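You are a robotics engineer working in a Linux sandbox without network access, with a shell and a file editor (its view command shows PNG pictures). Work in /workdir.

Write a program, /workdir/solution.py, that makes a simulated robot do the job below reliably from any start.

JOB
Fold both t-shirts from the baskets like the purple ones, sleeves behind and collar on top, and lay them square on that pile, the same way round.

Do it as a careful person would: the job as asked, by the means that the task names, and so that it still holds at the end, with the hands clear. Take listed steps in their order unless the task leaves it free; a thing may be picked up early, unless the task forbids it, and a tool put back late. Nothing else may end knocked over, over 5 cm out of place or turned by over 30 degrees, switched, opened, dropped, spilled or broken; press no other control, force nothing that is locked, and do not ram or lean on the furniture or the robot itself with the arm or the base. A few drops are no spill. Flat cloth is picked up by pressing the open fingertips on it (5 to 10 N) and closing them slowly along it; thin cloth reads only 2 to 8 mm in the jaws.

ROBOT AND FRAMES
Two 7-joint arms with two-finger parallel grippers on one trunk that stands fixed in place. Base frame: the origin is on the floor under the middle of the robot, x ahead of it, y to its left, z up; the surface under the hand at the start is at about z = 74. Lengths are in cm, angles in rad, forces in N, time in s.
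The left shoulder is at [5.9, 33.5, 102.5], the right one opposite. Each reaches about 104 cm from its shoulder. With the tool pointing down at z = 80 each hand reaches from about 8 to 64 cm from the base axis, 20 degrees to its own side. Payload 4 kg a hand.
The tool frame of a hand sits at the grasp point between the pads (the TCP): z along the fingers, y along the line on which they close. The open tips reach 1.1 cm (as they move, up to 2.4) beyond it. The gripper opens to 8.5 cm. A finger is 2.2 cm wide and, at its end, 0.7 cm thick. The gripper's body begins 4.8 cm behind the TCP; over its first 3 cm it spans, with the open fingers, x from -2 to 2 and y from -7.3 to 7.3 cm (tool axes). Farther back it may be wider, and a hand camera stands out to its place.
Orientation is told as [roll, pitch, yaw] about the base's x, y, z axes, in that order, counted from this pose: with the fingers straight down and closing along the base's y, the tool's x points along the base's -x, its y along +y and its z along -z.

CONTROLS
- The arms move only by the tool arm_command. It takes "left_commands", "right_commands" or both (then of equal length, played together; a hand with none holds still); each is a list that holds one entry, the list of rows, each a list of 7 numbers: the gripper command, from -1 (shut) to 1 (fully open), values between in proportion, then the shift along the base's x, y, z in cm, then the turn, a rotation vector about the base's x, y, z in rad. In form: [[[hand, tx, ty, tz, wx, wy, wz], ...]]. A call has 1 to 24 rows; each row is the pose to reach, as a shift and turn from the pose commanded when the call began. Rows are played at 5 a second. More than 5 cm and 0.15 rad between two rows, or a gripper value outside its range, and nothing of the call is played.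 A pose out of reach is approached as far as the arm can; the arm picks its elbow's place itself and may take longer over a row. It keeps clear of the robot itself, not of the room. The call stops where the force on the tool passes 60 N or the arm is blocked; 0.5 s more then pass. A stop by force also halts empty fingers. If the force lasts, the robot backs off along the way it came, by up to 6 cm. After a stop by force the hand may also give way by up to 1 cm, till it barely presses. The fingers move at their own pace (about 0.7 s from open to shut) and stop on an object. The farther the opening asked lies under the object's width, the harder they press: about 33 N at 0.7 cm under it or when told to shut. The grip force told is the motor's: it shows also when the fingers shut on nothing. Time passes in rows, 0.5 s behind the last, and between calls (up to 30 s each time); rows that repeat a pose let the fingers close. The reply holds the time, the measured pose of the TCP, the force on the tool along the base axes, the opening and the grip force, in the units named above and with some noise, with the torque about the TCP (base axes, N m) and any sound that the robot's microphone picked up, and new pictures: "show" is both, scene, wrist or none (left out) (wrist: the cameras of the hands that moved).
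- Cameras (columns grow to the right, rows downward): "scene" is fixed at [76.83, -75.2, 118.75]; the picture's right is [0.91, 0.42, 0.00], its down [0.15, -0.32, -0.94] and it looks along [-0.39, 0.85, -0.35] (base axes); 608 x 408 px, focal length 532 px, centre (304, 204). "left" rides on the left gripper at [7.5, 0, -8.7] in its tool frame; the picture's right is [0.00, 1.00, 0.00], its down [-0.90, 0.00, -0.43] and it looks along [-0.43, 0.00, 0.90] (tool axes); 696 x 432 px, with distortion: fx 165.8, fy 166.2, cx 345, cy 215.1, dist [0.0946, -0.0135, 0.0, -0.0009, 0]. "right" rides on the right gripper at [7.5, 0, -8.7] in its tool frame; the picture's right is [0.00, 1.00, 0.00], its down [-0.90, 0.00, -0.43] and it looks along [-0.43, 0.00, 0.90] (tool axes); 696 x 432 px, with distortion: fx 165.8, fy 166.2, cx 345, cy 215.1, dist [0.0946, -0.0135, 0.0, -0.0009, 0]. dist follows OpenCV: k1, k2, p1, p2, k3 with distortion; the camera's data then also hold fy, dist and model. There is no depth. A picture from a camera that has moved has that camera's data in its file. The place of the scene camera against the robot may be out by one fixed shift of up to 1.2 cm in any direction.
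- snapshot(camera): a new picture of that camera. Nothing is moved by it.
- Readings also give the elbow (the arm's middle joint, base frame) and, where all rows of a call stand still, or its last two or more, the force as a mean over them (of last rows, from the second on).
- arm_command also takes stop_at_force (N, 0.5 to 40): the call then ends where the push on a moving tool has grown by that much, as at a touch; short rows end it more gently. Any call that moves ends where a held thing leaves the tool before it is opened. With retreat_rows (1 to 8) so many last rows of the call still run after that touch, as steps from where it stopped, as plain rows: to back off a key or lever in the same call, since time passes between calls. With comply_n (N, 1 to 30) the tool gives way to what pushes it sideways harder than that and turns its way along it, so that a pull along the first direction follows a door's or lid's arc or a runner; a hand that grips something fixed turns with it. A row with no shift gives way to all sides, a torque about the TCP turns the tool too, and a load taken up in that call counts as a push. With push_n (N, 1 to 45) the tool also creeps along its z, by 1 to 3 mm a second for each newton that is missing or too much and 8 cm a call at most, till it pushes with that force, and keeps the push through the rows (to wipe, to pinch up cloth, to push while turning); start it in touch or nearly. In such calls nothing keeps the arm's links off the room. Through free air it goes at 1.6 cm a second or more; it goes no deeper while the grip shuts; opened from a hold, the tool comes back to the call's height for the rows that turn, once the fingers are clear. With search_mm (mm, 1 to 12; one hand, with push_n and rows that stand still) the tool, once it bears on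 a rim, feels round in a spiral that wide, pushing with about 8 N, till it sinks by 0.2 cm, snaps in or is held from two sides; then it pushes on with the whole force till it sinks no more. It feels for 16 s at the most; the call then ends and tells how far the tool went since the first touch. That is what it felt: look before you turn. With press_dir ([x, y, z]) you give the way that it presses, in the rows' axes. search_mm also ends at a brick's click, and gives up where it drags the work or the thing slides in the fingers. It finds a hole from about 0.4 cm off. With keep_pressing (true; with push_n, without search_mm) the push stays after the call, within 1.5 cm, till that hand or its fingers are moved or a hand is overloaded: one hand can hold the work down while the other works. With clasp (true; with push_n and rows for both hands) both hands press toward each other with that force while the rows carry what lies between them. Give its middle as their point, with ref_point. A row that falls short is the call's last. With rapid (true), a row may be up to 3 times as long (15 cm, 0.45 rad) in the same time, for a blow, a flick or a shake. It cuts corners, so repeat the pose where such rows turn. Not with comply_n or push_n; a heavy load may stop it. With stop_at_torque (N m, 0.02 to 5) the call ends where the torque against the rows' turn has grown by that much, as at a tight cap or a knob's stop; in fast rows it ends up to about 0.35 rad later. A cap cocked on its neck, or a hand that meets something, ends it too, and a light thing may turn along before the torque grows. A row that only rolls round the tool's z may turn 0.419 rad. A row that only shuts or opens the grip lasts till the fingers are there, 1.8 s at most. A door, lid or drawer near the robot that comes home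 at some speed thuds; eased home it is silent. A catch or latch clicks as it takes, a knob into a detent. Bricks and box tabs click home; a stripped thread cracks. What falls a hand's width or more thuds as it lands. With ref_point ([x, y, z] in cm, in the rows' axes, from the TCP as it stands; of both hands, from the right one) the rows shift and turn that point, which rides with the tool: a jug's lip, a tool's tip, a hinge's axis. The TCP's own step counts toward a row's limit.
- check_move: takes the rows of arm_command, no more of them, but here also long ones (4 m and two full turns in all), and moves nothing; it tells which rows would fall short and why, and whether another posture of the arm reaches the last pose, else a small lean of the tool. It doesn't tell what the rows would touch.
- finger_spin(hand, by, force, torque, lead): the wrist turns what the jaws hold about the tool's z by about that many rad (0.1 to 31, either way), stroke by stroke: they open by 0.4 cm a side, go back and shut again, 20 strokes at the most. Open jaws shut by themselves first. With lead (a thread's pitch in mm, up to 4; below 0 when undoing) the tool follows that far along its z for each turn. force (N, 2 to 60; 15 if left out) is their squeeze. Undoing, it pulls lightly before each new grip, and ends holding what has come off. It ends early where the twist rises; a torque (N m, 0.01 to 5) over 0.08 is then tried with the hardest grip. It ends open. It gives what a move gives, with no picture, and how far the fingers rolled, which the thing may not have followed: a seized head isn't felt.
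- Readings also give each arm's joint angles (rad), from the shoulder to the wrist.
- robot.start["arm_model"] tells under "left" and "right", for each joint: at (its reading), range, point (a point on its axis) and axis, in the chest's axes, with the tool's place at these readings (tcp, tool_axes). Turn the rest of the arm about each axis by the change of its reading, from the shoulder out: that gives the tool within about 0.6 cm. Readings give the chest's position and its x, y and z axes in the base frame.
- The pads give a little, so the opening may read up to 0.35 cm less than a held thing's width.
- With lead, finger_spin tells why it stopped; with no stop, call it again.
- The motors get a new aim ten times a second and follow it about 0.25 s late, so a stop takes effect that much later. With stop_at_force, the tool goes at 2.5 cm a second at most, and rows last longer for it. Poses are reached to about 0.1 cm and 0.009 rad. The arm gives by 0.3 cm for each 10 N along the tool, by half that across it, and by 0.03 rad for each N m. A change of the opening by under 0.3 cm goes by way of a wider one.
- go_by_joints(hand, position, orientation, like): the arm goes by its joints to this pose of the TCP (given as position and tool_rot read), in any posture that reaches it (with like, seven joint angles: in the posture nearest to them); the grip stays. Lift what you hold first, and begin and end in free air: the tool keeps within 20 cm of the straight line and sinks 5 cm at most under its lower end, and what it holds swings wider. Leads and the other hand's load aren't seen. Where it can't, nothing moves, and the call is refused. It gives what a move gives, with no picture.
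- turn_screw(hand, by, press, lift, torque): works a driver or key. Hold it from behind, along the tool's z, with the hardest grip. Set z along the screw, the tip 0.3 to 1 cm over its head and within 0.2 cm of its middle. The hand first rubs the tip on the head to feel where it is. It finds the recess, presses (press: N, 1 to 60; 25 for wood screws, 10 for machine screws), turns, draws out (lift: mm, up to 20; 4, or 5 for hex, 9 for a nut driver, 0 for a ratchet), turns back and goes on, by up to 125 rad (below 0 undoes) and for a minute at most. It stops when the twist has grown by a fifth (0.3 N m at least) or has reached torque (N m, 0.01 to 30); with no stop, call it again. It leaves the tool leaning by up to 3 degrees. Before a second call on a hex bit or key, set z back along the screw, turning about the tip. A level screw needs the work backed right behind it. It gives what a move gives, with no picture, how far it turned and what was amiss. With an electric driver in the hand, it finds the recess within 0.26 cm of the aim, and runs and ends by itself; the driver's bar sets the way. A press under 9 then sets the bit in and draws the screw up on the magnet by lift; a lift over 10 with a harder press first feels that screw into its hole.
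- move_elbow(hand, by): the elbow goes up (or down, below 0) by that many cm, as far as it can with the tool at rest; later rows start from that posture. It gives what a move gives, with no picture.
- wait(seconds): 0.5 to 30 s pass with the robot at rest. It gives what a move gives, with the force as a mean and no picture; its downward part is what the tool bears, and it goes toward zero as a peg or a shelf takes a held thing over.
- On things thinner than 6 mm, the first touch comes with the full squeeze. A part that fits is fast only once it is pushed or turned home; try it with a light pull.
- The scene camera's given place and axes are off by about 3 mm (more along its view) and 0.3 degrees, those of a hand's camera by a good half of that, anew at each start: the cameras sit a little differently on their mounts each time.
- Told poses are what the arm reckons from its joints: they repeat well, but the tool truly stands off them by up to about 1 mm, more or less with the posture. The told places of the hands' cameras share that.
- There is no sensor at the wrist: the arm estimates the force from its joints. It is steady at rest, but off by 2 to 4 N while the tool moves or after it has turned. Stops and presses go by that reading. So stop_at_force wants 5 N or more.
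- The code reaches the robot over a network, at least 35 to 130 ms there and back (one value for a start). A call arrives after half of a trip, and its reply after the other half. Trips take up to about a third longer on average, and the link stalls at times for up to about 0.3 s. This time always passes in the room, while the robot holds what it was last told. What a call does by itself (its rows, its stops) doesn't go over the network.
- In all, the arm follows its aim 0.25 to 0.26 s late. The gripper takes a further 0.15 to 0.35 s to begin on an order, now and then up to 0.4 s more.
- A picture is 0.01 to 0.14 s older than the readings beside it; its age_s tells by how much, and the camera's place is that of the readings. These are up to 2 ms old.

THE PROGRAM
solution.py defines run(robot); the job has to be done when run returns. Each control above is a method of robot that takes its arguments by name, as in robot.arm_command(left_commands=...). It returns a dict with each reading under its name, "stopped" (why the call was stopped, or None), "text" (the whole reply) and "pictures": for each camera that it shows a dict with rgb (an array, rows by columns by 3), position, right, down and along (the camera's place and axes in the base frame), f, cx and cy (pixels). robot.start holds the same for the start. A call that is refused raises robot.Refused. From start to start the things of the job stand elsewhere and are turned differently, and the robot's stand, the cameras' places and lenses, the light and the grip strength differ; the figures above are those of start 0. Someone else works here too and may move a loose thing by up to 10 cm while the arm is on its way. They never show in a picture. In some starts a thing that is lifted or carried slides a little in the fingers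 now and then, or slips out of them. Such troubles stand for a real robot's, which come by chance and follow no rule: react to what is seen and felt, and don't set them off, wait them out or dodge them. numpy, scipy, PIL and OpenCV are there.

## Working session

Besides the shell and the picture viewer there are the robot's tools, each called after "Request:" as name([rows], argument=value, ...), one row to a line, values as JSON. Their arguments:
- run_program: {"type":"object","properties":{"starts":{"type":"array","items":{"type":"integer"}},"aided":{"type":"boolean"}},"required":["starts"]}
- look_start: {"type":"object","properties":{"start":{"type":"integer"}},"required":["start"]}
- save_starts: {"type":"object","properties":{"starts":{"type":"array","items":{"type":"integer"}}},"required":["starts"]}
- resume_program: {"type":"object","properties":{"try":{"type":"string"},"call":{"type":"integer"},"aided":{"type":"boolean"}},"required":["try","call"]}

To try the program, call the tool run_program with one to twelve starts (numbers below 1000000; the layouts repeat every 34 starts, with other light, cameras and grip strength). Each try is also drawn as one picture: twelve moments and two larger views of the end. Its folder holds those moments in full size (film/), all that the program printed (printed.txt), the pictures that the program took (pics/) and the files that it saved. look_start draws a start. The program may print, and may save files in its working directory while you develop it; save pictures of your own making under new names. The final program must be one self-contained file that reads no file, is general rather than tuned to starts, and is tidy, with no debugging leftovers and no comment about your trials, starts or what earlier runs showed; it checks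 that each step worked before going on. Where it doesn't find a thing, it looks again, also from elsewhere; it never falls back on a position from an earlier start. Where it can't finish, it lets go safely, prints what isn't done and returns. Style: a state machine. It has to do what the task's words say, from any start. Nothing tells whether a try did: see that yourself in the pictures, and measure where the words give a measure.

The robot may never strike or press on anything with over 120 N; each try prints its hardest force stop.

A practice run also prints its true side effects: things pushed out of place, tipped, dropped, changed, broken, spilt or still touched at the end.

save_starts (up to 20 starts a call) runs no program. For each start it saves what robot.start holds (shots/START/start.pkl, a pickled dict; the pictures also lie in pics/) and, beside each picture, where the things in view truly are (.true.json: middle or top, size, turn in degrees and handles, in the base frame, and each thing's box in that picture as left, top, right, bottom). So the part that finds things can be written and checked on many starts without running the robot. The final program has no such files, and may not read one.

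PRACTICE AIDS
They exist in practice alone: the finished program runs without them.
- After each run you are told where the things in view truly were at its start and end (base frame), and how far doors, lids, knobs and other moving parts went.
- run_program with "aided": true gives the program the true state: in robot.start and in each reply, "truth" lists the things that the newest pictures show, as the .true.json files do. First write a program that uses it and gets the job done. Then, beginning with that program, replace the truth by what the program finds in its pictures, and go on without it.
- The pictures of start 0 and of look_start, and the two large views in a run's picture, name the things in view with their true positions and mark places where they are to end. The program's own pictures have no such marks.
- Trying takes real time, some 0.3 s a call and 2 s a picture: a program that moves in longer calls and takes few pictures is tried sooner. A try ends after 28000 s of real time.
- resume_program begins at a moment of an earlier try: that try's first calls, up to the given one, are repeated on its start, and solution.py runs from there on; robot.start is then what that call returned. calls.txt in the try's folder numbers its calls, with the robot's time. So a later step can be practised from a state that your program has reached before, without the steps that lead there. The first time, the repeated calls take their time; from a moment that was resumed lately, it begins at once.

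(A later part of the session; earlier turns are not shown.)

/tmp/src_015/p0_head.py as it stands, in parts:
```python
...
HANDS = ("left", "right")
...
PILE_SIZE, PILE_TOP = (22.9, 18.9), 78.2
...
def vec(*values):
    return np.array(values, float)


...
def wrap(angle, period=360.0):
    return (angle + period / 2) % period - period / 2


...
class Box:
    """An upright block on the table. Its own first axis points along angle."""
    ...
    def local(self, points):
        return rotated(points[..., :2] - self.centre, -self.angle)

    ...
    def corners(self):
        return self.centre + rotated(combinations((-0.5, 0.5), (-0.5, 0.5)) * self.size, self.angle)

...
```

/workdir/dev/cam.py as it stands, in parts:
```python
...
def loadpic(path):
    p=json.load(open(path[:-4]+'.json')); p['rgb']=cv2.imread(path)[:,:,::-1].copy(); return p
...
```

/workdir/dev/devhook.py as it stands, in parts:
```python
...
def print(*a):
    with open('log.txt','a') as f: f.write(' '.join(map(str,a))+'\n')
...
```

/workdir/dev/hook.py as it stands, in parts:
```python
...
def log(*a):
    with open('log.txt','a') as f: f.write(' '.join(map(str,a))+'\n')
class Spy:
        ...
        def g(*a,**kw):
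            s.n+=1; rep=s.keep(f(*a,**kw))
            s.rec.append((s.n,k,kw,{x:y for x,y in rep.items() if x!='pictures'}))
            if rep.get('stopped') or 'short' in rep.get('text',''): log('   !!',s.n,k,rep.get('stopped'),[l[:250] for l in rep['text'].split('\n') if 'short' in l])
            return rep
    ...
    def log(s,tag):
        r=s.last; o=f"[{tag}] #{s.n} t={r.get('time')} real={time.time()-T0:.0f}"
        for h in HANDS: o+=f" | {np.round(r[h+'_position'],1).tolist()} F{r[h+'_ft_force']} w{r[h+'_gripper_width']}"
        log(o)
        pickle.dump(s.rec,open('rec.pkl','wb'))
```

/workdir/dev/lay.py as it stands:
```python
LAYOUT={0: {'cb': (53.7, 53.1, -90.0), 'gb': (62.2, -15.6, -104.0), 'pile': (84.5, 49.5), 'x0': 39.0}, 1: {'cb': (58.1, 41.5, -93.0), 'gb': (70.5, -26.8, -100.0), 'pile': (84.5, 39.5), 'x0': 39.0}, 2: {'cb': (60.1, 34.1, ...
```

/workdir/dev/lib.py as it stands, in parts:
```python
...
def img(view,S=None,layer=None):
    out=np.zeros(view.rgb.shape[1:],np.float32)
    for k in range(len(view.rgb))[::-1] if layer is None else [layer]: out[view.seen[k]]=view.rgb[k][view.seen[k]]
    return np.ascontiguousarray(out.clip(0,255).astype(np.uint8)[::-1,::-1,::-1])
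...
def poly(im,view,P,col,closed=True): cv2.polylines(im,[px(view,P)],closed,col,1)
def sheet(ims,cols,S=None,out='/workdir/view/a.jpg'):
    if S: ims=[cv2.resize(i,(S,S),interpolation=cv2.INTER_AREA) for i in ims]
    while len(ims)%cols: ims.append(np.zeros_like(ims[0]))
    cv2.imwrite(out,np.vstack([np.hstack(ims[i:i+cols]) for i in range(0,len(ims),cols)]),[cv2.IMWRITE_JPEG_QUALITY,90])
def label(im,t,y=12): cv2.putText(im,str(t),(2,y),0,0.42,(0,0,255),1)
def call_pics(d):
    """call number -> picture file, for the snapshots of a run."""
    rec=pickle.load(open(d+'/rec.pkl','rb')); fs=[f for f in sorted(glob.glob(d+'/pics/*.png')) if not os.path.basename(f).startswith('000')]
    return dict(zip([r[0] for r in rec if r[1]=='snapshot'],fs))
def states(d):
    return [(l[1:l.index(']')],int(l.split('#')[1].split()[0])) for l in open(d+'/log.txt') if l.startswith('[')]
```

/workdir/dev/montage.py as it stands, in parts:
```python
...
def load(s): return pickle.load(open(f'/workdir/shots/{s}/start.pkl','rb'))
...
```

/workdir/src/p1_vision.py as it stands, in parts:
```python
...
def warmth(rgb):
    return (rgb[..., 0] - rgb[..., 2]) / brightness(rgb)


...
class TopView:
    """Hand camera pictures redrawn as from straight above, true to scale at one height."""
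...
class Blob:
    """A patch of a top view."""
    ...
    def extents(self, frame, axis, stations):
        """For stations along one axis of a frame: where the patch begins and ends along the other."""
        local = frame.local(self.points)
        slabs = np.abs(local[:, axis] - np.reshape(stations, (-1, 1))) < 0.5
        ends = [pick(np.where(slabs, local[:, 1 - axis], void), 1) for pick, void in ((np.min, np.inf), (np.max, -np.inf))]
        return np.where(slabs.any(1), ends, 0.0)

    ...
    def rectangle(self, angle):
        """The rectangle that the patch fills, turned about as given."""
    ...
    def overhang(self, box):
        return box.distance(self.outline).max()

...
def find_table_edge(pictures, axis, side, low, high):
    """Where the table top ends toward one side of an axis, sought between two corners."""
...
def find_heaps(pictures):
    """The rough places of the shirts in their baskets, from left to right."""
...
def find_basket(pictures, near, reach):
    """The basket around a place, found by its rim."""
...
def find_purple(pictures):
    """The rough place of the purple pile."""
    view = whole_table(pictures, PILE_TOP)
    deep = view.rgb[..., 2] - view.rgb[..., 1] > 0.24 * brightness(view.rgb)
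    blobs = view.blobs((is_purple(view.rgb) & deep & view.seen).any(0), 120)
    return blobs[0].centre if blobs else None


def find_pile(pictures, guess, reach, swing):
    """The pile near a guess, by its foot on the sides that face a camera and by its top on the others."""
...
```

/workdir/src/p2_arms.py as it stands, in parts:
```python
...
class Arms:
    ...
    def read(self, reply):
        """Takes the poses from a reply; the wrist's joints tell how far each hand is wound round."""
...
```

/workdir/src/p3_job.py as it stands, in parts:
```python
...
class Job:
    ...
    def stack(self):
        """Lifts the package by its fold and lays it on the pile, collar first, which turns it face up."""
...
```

View /workdir/view/a.jpg

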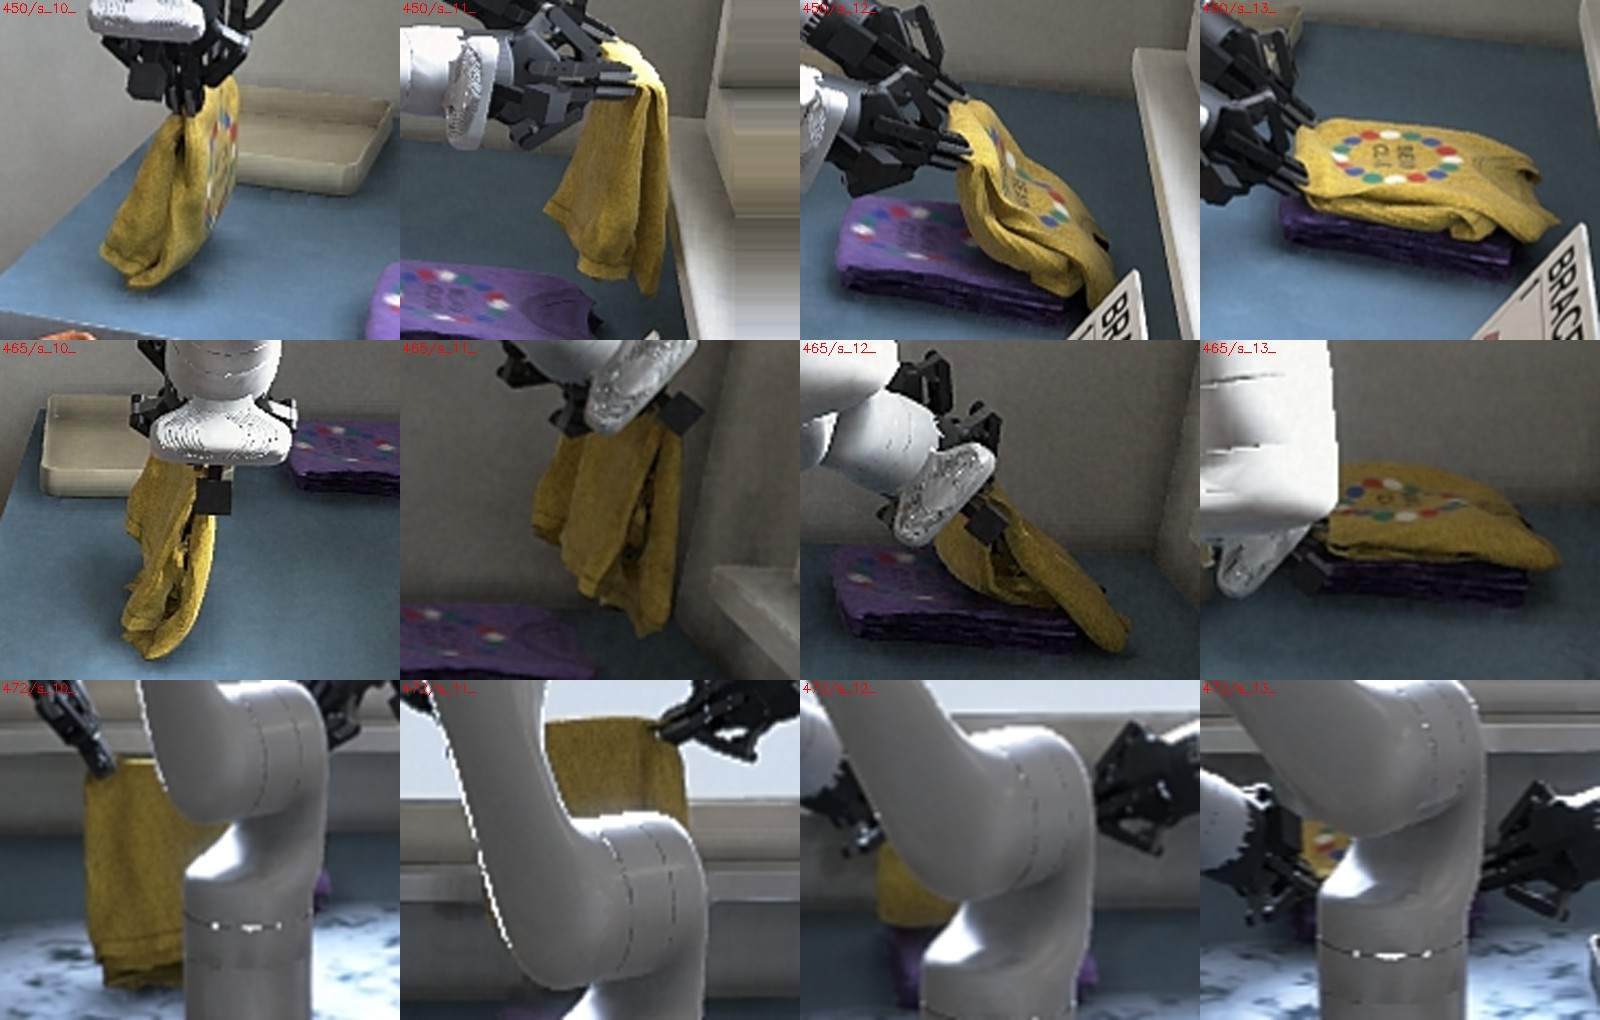

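```bash
cd /workdir/dev; cat > v15.py <<'E'
from lib import *
def looks(d):
    """(k, state, pictures, outline, truth) for each saved shirt look"""
    rec=pickle.load(open(d+'/rec.pkl','rb')); cp=call_pics(d); out=[]; st=states(d)
    groups=[]; 
    for n in sorted(cp):
        if groups and groups[-1][-1]==n-1 and len(groups[-1])<2: groups[-1].append(n)
        else: groups.append([n])
    return [( [s for s,m in st if m<g[0]][-1],g,[cp[n] for n in g]) for g in groups]
if __name__=='__main__':
  ims=[]
  for s,k in ((444,1),(446,5),(465,3)):
    d=f'/workdir/runs/016_start{s}'; L=[l for l in looks(d) if l[0]=='inspect'][k]; P=[loadpic(f) for f in L[2]]
    lay=LAYOUT[s%34]; c=np.mean([p['position'][:2] for p in P],0)+vec(-3,0); v=TopView(P,74.6,c,(60,75))
    for j in range(2):
        im=img(v,layer=j); w=warmth(v.rgb[j])[::-1,::-1]; m=v.rgb[j].min(-1)[::-1,::-1]
        col=im.copy(); col[(w>0.15)]=(0,160,255); col[(w<=0.15)&(w>0.08)]=(0,0,255); col[(w<=0.08)&(w>0.03)]=(255,0,255); col[(w<=0.03)&(w>-0.01)]=(0,255,0); col[w<=-0.01]=(120,60,0)
        ims+=[im,col]
        sel=(w>0.03)&(w<0.15)&(m>170); print(s,j,sel.sum(),np.percentile(im[sel][:,::-1],[10,50,90],axis=0).tolist() if sel.any() else '')
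  sheet(ims,4)
E
python3 v15.py; python3 - <<'E'
import json,glob
t=json.load(open(sorted(glob.glob('/workdir/start0/pics/*scene*true*')+glob.glob('/workdir/shots/0/pics/*scene*true*'))[0]))
print([(x['name'],x.get('centre')) for x in (t if isinstance(t,list) else t['things'])])
E
```

```text
444 0 2785 [[0.0, 0.0, 0.0], [214.0, 214.0, 201.0], [237.0, 231.0, 223.0]]
444 1 1245 [[201.0, 204.0, 181.4], [254.0, 254.0, 224.0], [254.0, 254.0, 241.0]]
446 0 5042 [[0.0, 0.0, 0.0], [254.0, 254.0, 226.0], [254.0, 254.0, 240.0]]
446 1 1270 [[0.0, 0.0, 0.0], [0.0, 0.0, 0.0], [215.0, 217.0, 189.0]]
465 0 2035 [[0.0, 0.0, 0.0], [223.0, 242.0, 200.0], [236.0, 254.0, 219.0]]
465 1 656 [[199.0, 196.0, 172.0], [210.0, 206.0, 181.0], [219.0, 221.5, 196.0]]
[('yellow t-shirt', [53.0, 54.7, 77.0]), ('orange t-shirt', [62.5, -17.4, 77.0]), ('cream basket', [53.7, 53.1, 76.0]), ('grey basket', [62.2, -15.6, 76.0])]
```

View /workdir/view/a.jpg

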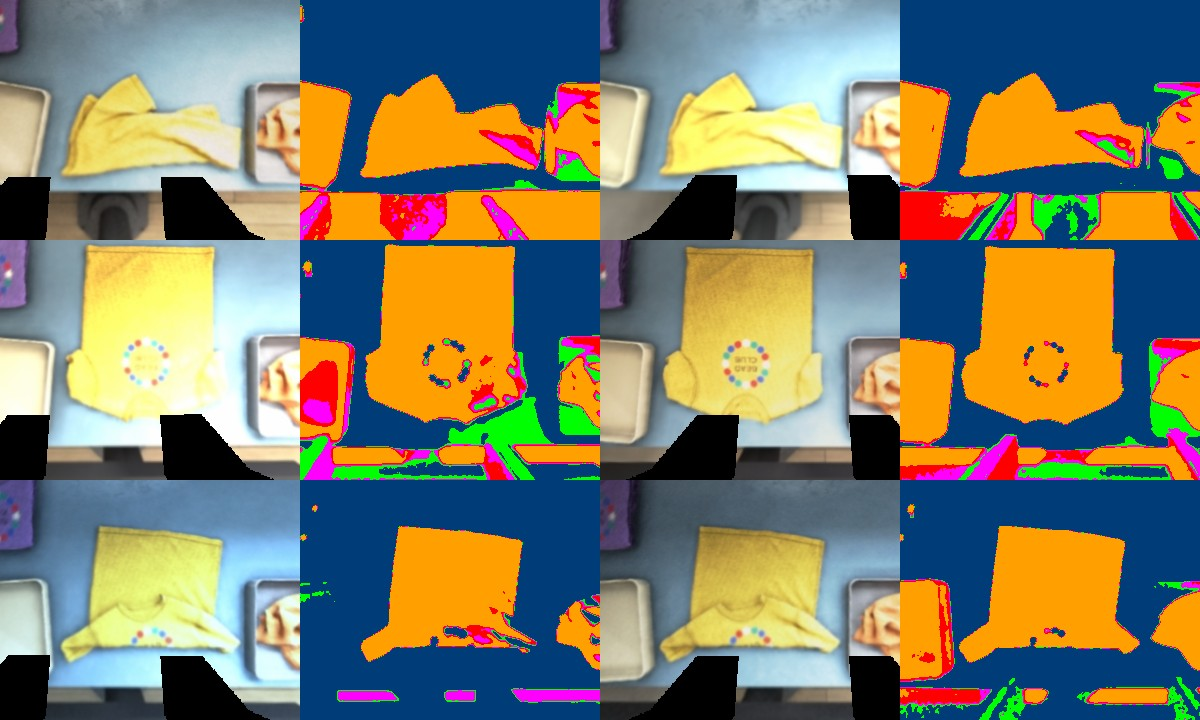

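```bash
cd /workdir/dev; cat > v16.py <<'E'
from lib import *
import re
def cases(pre):
    out=[]
    for d in sorted(glob.glob(f'/workdir/runs/{pre}_start*')):
        cp=call_pics(d); tops=0
        for l in open(d+'/log.txt'):
            if l.startswith('[check_stack'): tops+=1
            m=re.match(r'   pile (\d+) (\w+) exp \[(.*?)\] (\S+) est \[(.*?)\] (\S+) true (.*)',l)
            if m:
                n=int(m[1]); fs=[cp[k] for k in (n-1,n) if k in cp]; T=eval(m[7])
                if len(T)==2: out.append((d[-3:],n,fs,Box(np.array(m[3].split(),float),float(m[4]),PILE_SIZE,PILE_TOP+3*min(tops,2)),T,tops))
    return out
if __name__=='__main__':
  ims=[]; E=[]
  for s,n,fs,g,T,tops in cases('016'):
    P=[loadpic(f) for f in fs]; f=find_pile(P,g,4,15); c=np.mean([t[0] for t in T],0); a=np.mean([t[1] for t in T])
    e=(*(f.centre-c),f.angle-a) if f else (np.nan,)*3; E.append((tops,len(P),*e))
    if tops and (f is None or np.abs(e[:2]).max()>1.3 or abs(e[2])>4) and len(ims)<18:
        v=TopView(P,75.,c,50); im=img(v,layer=0); poly(im,v,Box(np.array(T[0][0]),T[0][1],PILE_SIZE).corners()[[0,1,3,2]],(0,255,0))
        if f: poly(im,v,f.corners()[[0,1,3,2]],(0,0,255))
        label(im,f'{s} {n} {len(P)}'); ims.append(im)
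  E=np.array(E)
  for t in (0,1):
    for k in (1,2):
        e=E[(E[:,0]==t)&(E[:,1]==k),2:]; print(t,k,len(e),np.isnan(e[:,0]).sum(),np.nanmean(e,0).round(2),np.nanstd(e,0).round(2),np.nanmax(np.abs(e),0).round(1))
  sheet(ims,6,280)
  d='/workdir/runs/016_start465'; cp=call_pics(d); ks=sorted(cp)[:10]; first=[loadpic(f) for f in sorted(glob.glob(d+'/pics/000_[lr]*.png'))]
  for i in range(0,10,2):
    P=[loadpic(cp[k]) for k in ks[i:i+2]]; pu=find_purple(P); H=find_heaps(P)
    print(ks[i],[np.round(p['position']) for p in P],pu,H,pu is not None and (find_pile(P,Box(pu,0.,PILE_SIZE,PILE_TOP),8,45) is not None,find_table_edge(P,1,1,(0,pu[1]+9),(130,pu[1]+45))),[find_basket(P,h,8) is not None for h in H],find_table_edge(first+P,0,-1,(0,-80),(min(h[0] for h in H)-8,110)))
E
python3 v16.py
```

```text
0 1 31 0 [-0.69  0.34 -1.02] [0.25 0.3  1.47] [1.2 0.8 4.8]
0 2 16 0 [-0.95 -0.11  0.96] [0.13 0.5  0.9 ] [1.2 2.  2.5]
1 1 19 5 [-0.36  0.25 -1.55] [0.42 0.58 4.63] [1.1 1.7 7.9]
1 2 17 0 [-0.66  0.7   1.76] [0.47 0.98 2.01] [1.7 2.  4.7]
3 [array([ 53.,  24., 122.]), array([ 53., -23., 122.])] [68.38798309 32.42300725] [array([39.09244533, 35.67263088])] (True, np.float64(54.25)) [True] 24.0
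6 [array([ 53.,  24., 122.]), array([ 52., -16., 122.])] [68.38840399 32.81670823] [array([39.08407382, 35.82125769])] (True, np.float64(53.75)) [True] 24.25
9 [array([ 52.,  24., 122.]), array([ 53., -31., 122.])] [68.26336105 32.14281473] [array([39.09852847, 35.72008957])] (True, np.float64(54.25)) [True] 24.0
13 [array([ 58.,  24., 123.]), array([ 58., -16., 123.])] [68.71361355 32.77164366] [array([39.35557837, 35.77789185])] (True, np.float64(53.75)) [True] 24.25
17 [array([ 52.,  24., 122.]), array([ 53., -23., 122.])] [68.38841722 32.4417829 ] [array([39.04851485, 35.78250825]), array([ 40.17948718, -28.16433566])] (True, np.float64(54.25)) [True, True] 24.25
```

View /workdir/view/a.jpg

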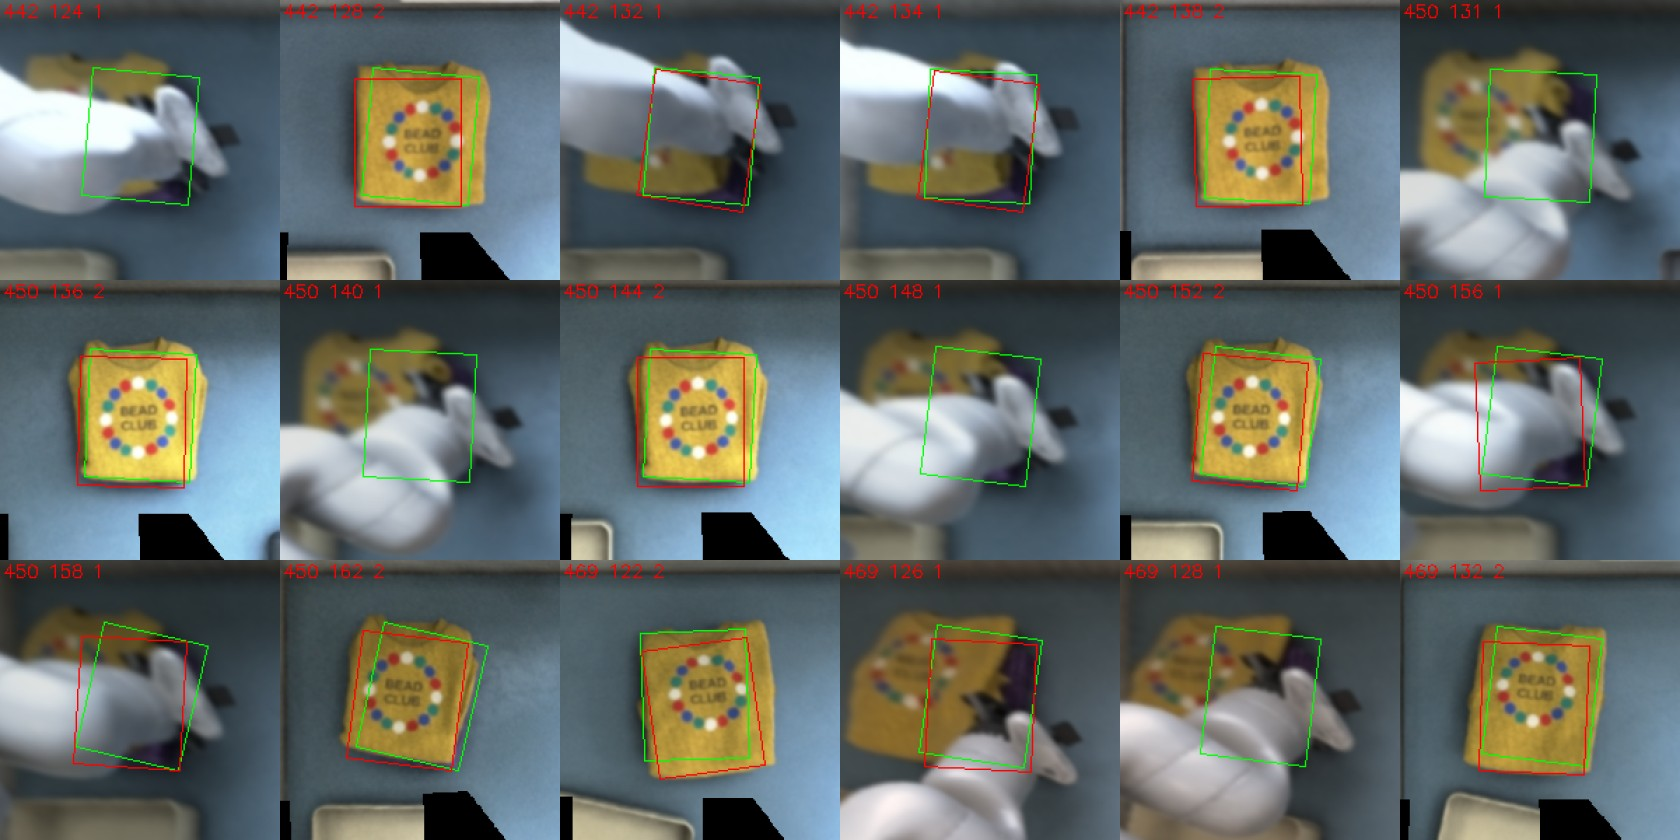

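```bash
cd /workdir/dev; cat > v17.py <<'E'
from lib import *
def blob(f):
    o,cell,shape,out,t,body=pickle.load(open(f,'rb'))
    v=TopView.__new__(TopView); v.cell=cell; v.origin=o; v.points=o+np.stack(np.meshgrid(np.arange(shape[0])*cell,np.arange(shape[1])*cell,indexing='ij'),-1)
    return Blob(v,np.rint((out-o)/cell).astype(np.int32)[:,None,::-1]),t,body and Box(*body)
if __name__=='__main__':
  np.set_printoptions(linewidth=200,precision=1,suppress=True)
  for pre in sys.argv[1:]:
   for d in sorted(glob.glob(f'/workdir/runs/{pre}_start*')):
    fs=sorted(glob.glob(d+'/o_*.png'))
    for i,f in enumerate(fs):
        k=f.split('/o_')[1][:2]
        if 'fold_sides' in f and 'fold_sides' in fs[i-1]:
            b,t,body=blob(d+f'/b_{k}.pkl'); e=b.extents(body,0,np.array([-.42,-.33,-.2,0,.2,.44])*body.size[0]); print(d[-3:],k,'L%.1f'%body.size[0],'+',e[1],'-',-e[0],end='')
            if i+1==len(fs) or 'across' not in fs[i+1] and 'package' not in fs[i+1]: print()
        if 'fold_across' in f or 'check_package' in f:
            b,t,body=blob(d+f'/b_{k}.pkl'); r=b.rectangle(body.angle); print(' pkg',np.array(r.size),'over %.1f'%b.overhang(r),'top',t.get('top_z'))
E
python3 v17.py 014 015 016
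```

```text
Traceback (most recent call last):
  File "/workdir/dev/v17.py", line 14, in <module>
    b,t,body=blob(d+f'/b_{k}.pkl'); e=b.extents(body,0,np.array([-.42,-.33,-.2,0,.2,.44])*body.size[0]); print(d[-3:],k,'L%.1f'%body.size[0],'+',e[1],'-',-e[0],end='')
             ~~~~^^^^^^^^^^^^^^^^^
  File "/workdir/dev/v17.py", line 3, in blob
    o,cell,shape,out,t,body=pickle.load(open(f,'rb'))
                                        ~~~~^^^^^^^^
FileNotFoundError: [Errno 2] No such file or directory: '/workdir/runs/015_start408/b_06.pkl'
```

```bash
cd /workdir/dev; python3 v17.py 016
```

```text
442 06 L42.9 + [ 9.6 10.   9.9  9.9  9.8  9.8] - [10.2 10.5 10.4 10.3  9.8  8.7] pkg [21.  20.2] over 1.1 top 79.7
449 06 L43.8 + [6.5 6.6 7.1 7.8 8.9 8.9] - [ 9.6  9.9  9.9 10.  10.1  8.9] pkg [20.8 18.2] over 0.7 top 80.0
450 06 L43.1 + [7.1 7.5 7.6 8.4 8.9 8.7] - [8.9 9.3 9.4 9.6 9.8 9.6] pkg [21.4 18.7] over 0.8 top 79.7
451 06 L43.1 + [ 9.7 10.1 10.1  9.6  9.3  8.6] - [ 9.6 10.2  9.9  9.7  9.8 10.1] pkg [21.2 21. ] over 1.1 top 79.7
454 06 L43.2 + [10.5 10.8 10.6 10.5 10.4  8.9] - [8.3 8.5 8.6 9.5 9.6 9.9] pkg [22.1 20. ] over 1.1 top 79.3
460 06 L42.7 + [11.  11.3 10.7 10.4 10.6 10.5] - [11.2 11.3 11.3  9.9  8.7  7.8] pkg [22.  22.3] over 1.0 top 80.0
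465 08 L42.9 + [9.5 9.4 9.1 9.4 9.4 9. ] - [ 9.   9.3  9.7  9.9 10.1  9.6] pkg [21.2 19.3] over 1.0 top 79.9
469 06 L42.5 + [8.8 9.2 9.1 9.7 9.5 8.9] - [10.5 10.4 10.2 10.1 10.   8.7] pkg [23.8 19.5] over 1.0 top 78.6
472 06 L43.3 + [7.4 7.4 7.3 8.  8.4 9.1] - [ 9.6  9.6 10.2 10.7 10.8 10.7] pkg [22.2 19.3] over 1.1 top 79.7
```

```bash
cd /workdir/dev; cat > v18.py <<'E'
from v17 import *
np.set_printoptions(linewidth=200,precision=1,suppress=True); ims=[]
for pre in sys.argv[1:]:
   for d in sorted(glob.glob(f'/workdir/runs/{pre}_start*')):
    fs=sorted(glob.glob(d+'/o_*.png'))
    for i,f in enumerate(fs):
        if 'fold_sides' in f and 'fold_sides' in fs[i-1] and i>1:
            B=[blob(d+'/b_%s.pkl'%g.split('/o_')[1][:2]) for g in fs[i-2:i+1]]; body=B[2][2]; L=body.size[0]
            st=np.array([12,L-2.5])-L/2; e0=B[0][0].extents(body,0,st); e1=B[1][0].extents(body,0,st); e2=B[2][0].extents(body,0,st)
            nk=[body.local(np.array(b[1]['neck']))[1] for b in B]
            print(d[-3:],'sleeve+ %.1f>%.1f,%.1f  sleeve- %.1f,%.1f>%.1f | hem+ %.1f>%.1f,%.1f hem- %.1f,%.1f>%.1f'%(e0[1,0],e1[1,0],e2[1,0],-e0[0,0],-e1[0,0],-e2[0,0],e0[1,1],e1[1,1],e2[1,1],-e0[0,1],-e1[0,1],-e2[0,1]),'neck',np.array(nk))
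            for g in (fs[i-2],fs[i]):
                im=cv2.imread(g); im=cv2.resize(im[110:225,10:230],(440,230),interpolation=cv2.INTER_CUBIC); label(im,d[-3:]); ims.append(im)
sheet(ims,4)
E
python3 v18.py 016
```

```text
442 sleeve+ 20.9>10.4,9.9  sleeve- 20.1,20.1>10.4 | hem+ 15.8>9.8,9.8 hem- 15.0,15.0>8.7 neck [ 0.1  0.4 -0.1]
449 sleeve+ 21.8>7.8,7.1  sleeve- 20.9,20.7>10.0 | hem+ 15.4>9.9,8.9 hem- 15.2,14.5>8.9 neck [-0.9 -0.8 -1.7]
450 sleeve+ 20.1>8.1,7.6  sleeve- 20.4,20.4>9.4 | hem+ 15.7>9.4,8.7 hem- 15.6,14.9>9.6 neck [0.4 0.4 0.2]
451 sleeve+ 20.4>10.4,10.2  sleeve- 20.9,20.4>10.1 | hem+ 14.9>8.6,8.6 hem- 15.1,14.4>10.1 neck [ 0.3  0.5 -0. ]
454 sleeve+ 20.1>10.6,10.6  sleeve- 22.4,22.4>8.7 | hem+ 14.9>9.6,8.9 hem- 15.1,13.4>9.9 neck [-0.   0.3  0.5]
460 sleeve+ 19.5>10.7,10.7  sleeve- 17.0,17.0>11.3 | hem+ 15.0>10.2,10.5 hem- 15.0,14.5>7.8 neck [-0.1 -0.1 -0.2]
465 sleeve+ 20.3>10.1,9.1  sleeve- 17.2,17.2>9.7 | hem+ 15.5>9.7,9.0 hem- 15.6,14.6>9.6 neck [ 0.1  0.1 -1. ]
469 sleeve+ 20.6>9.9,9.1  sleeve- 20.2,20.2>10.2 | hem+ 15.3>7.6,8.9 hem- 15.2,14.4>8.7 neck [-0.3  0.4 -0.5]
472 sleeve+ 19.1>7.6,7.4  sleeve- 20.2,20.2>10.2 | hem+ 15.1>9.8,9.1 hem- 15.2,14.4>10.7 neck [-0.1 -0.1 -0.3]
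```

View /workdir/view/a.jpg

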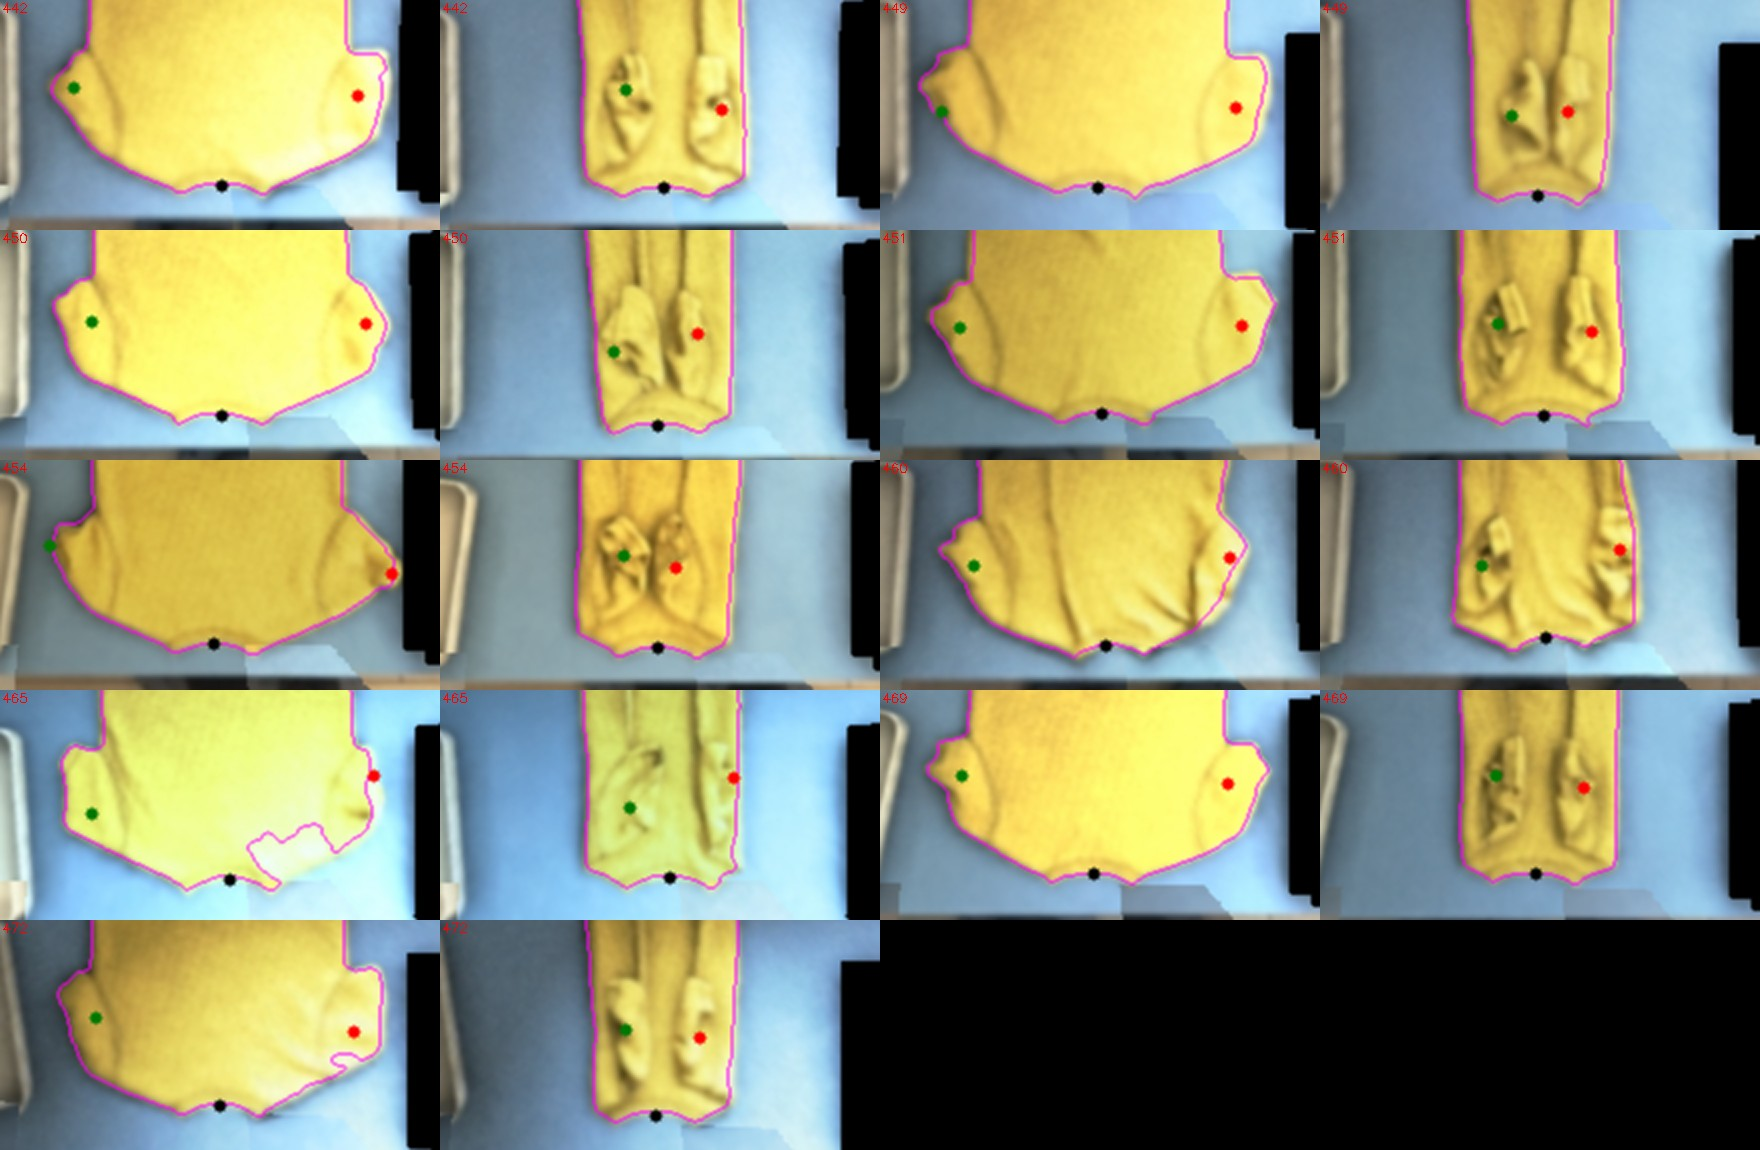

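```bash
cd /workdir/dev; cat > v19.py <<'E'
from v17 import *
np.set_printoptions(linewidth=200,precision=1,suppress=True); R=[]
for pre in sys.argv[1:]:
   for d in sorted(glob.glob(f'/workdir/runs/{pre}_start*')):
    lines=open(d+'/log.txt').read().split('\n'); cur=None; rec=pickle.load(open(d+'/rec.pkl','rb'))
    for i,l in enumerate(lines):
        if l.startswith('['): cur=l[1:l.index(']')]; side=1
        if cur=='fold_sides' and l.startswith('   grips') and lines[i+1].startswith('   seen'):
            k=int(lines[i+1].split()[1]); g,e=[eval(x) for x in l[9:].split(' end ')]
            b0=blob(d+'/b_%02d.pkl'%(k-1))[0]; b1,t,body=blob(d+'/b_%02d.pkl'%k)
            for h in HANDS:
                q,p=np.array(g[h],float),np.array(e[h],float); al=body.local(q)[0]; j=(side+1)//2
                reach=side*b0.extents(body,0,[al])[j,0]; fold=side*b1.extents(body,0,[al])[j,0]; end=side*body.local(p)[1]
                R.append((al>0,int(d[-3:]),side,h=='left',reach,end,fold,reach-1.2+end-2*fold,wrap(q[5]-body.angle,180),q[3],side*q[4],p[3],side*p[4]))
            side=-1
R=np.array(sorted(R,key=lambda r:(r[0],r[7])))
print('hem start side left reach end fold allowance twist tiltx tiltout > tiltx tiltout'); print(R)
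E
python3 v19.py 016
```

```text
hem start side left reach end fold allowance twist tiltx tiltout > tiltx tiltout
[[  0.  460.   -1.    0.   17.    7.   11.3   0.2  -0.5   0.   -0.    9.    9. ]
 [  0.  460.    1.    0.   19.5   4.   10.7   0.8  19.5  37.   14.   37.   24. ]
 [  0.  454.    1.    0.   20.1   3.2  10.6   0.9   0.1   6.    6.    7.   25. ]
 [  0.  451.    1.    1.   20.2   2.9  10.4   1.   -0.    9.    0.   29.   20. ]
 [  0.  442.   -1.    0.   20.1   3.8  10.4   2.   -0.2   0.   -0.    8.   12. ]
 [  0.  449.   -1.    0.   20.5   2.7  10.    2.    0.5   3.   -0.    2.   -5. ]
 [  0.  442.    1.    0.   20.9   3.2  10.4   2.1  19.8  22.    9.   23.   25. ]
 [  0.  451.   -1.    0.   20.7   3.1  10.1   2.3  -0.    0.   -0.    2.   22. ]
 [  0.  472.   -1.    0.   20.2   3.7  10.2   2.3  10.5  18.   -3.    8.  -15. ]
 [  0.  469.   -1.    0.   20.2   3.9  10.2   2.5   0.1   0.   -0.    2.   23. ]
 [  0.  465.    1.    1.   20.3   3.7  10.1   2.7  -0.3   0.    0.    8.   27. ]
 [  0.  469.    1.    1.   20.6   3.1   9.9   2.8   0.1   3.    0.   25.    4. ]
 [  0.  465.   -1.    1.   17.4   6.3   9.7   3.1  -0.3   6.   -0.   10.   25. ]
 [  0.  450.   -1.    0.   20.4   3.1   9.4   3.4  -0.4  18.   -0.   33.   -0. ]
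 [  0.  454.   -1.    0.   22.4   0.8   8.7   4.7 -59.9   3.    5.    3.   25. ]
 [  0.  450.    1.    0.   20.1   3.9   8.1   6.6  39.6  36.   32.   36.   32. ]
 [  0.  472.    1.    0.   19.1   4.3   7.6   7.   60.5  25.   44.   25.   44. ]
 [  0.  449.    1.    0.   21.9   2.3   7.8   7.3  70.5  16.   39.   16.   39. ]
 [  1.  472.   -1.    1.   14.4   7.   10.7  -1.2   0.5   0.   -0.    6.   27. ]
 [  1.  460.    1.    1.   15.    5.8  10.2  -0.9  -0.5  36.    0.   39.   20. ]
 [  1.  454.   -1.    1.   13.4   7.3  10.1  -0.8   0.1  12.   -0.   12.   25. ]
 [  1.  451.   -1.    1.   14.4   7.1  10.1   0.  -20.   40.   13.   32.   56. ]
 [  1.  449.    1.    1.   15.4   5.6   9.9   0.1   0.5   3.    0.    4.   25. ]
 [  1.  454.    1.    1.   14.9   5.7   9.6   0.1   0.1  12.    0.   13.   24. ]
 [  1.  450.   -1.    1.   14.9   5.8   9.6   0.2 -10.4  30.    4.   31.   22. ]
 [  1.  472.    1.    1.   15.1   6.    9.8   0.3   0.5   0.    0.    0.   25. ]
 [  1.  442.    1.    1.   15.8   5.6   9.8   0.5  -0.2  27.    1.   27.   24. ]
 [  1.  450.    1.    1.   15.7   5.2   9.4   0.8  -0.4  27.    1.   27.   24. ]
 [  1.  465.    1.    0.   15.5   6.1   9.7   1.   -0.3  18.    0.   18.   25. ]
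 [  1.  465.   -1.    0.   14.6   6.9   9.6   1.1  -0.3   9.   -0.   10.   25. ]
 [  1.  449.   -1.    1.   14.4   6.4   8.9   1.8   0.5   0.   -0.    8.   25. ]
 [  1.  451.    1.    0.   14.9   5.9   8.7   2.3  10.   32.    7.   33.   24. ]
 [  1.  469.   -1.    1.   14.4   6.8   8.7   2.7 -19.9  53.   21.   44.   59. ]
 [  1.  442.   -1.    1.   15.    6.4   8.7   2.8 -20.2  23.    8.   24.   48. ]
 [  1.  460.   -1.    1.   14.3   6.2   7.5   4.2 -30.5  37.   21.   41.   39. ]
 [  1.  469.    1.    0.   15.1   6.2   7.6   4.9  20.1  40.   13.   39.   24. ]]
```

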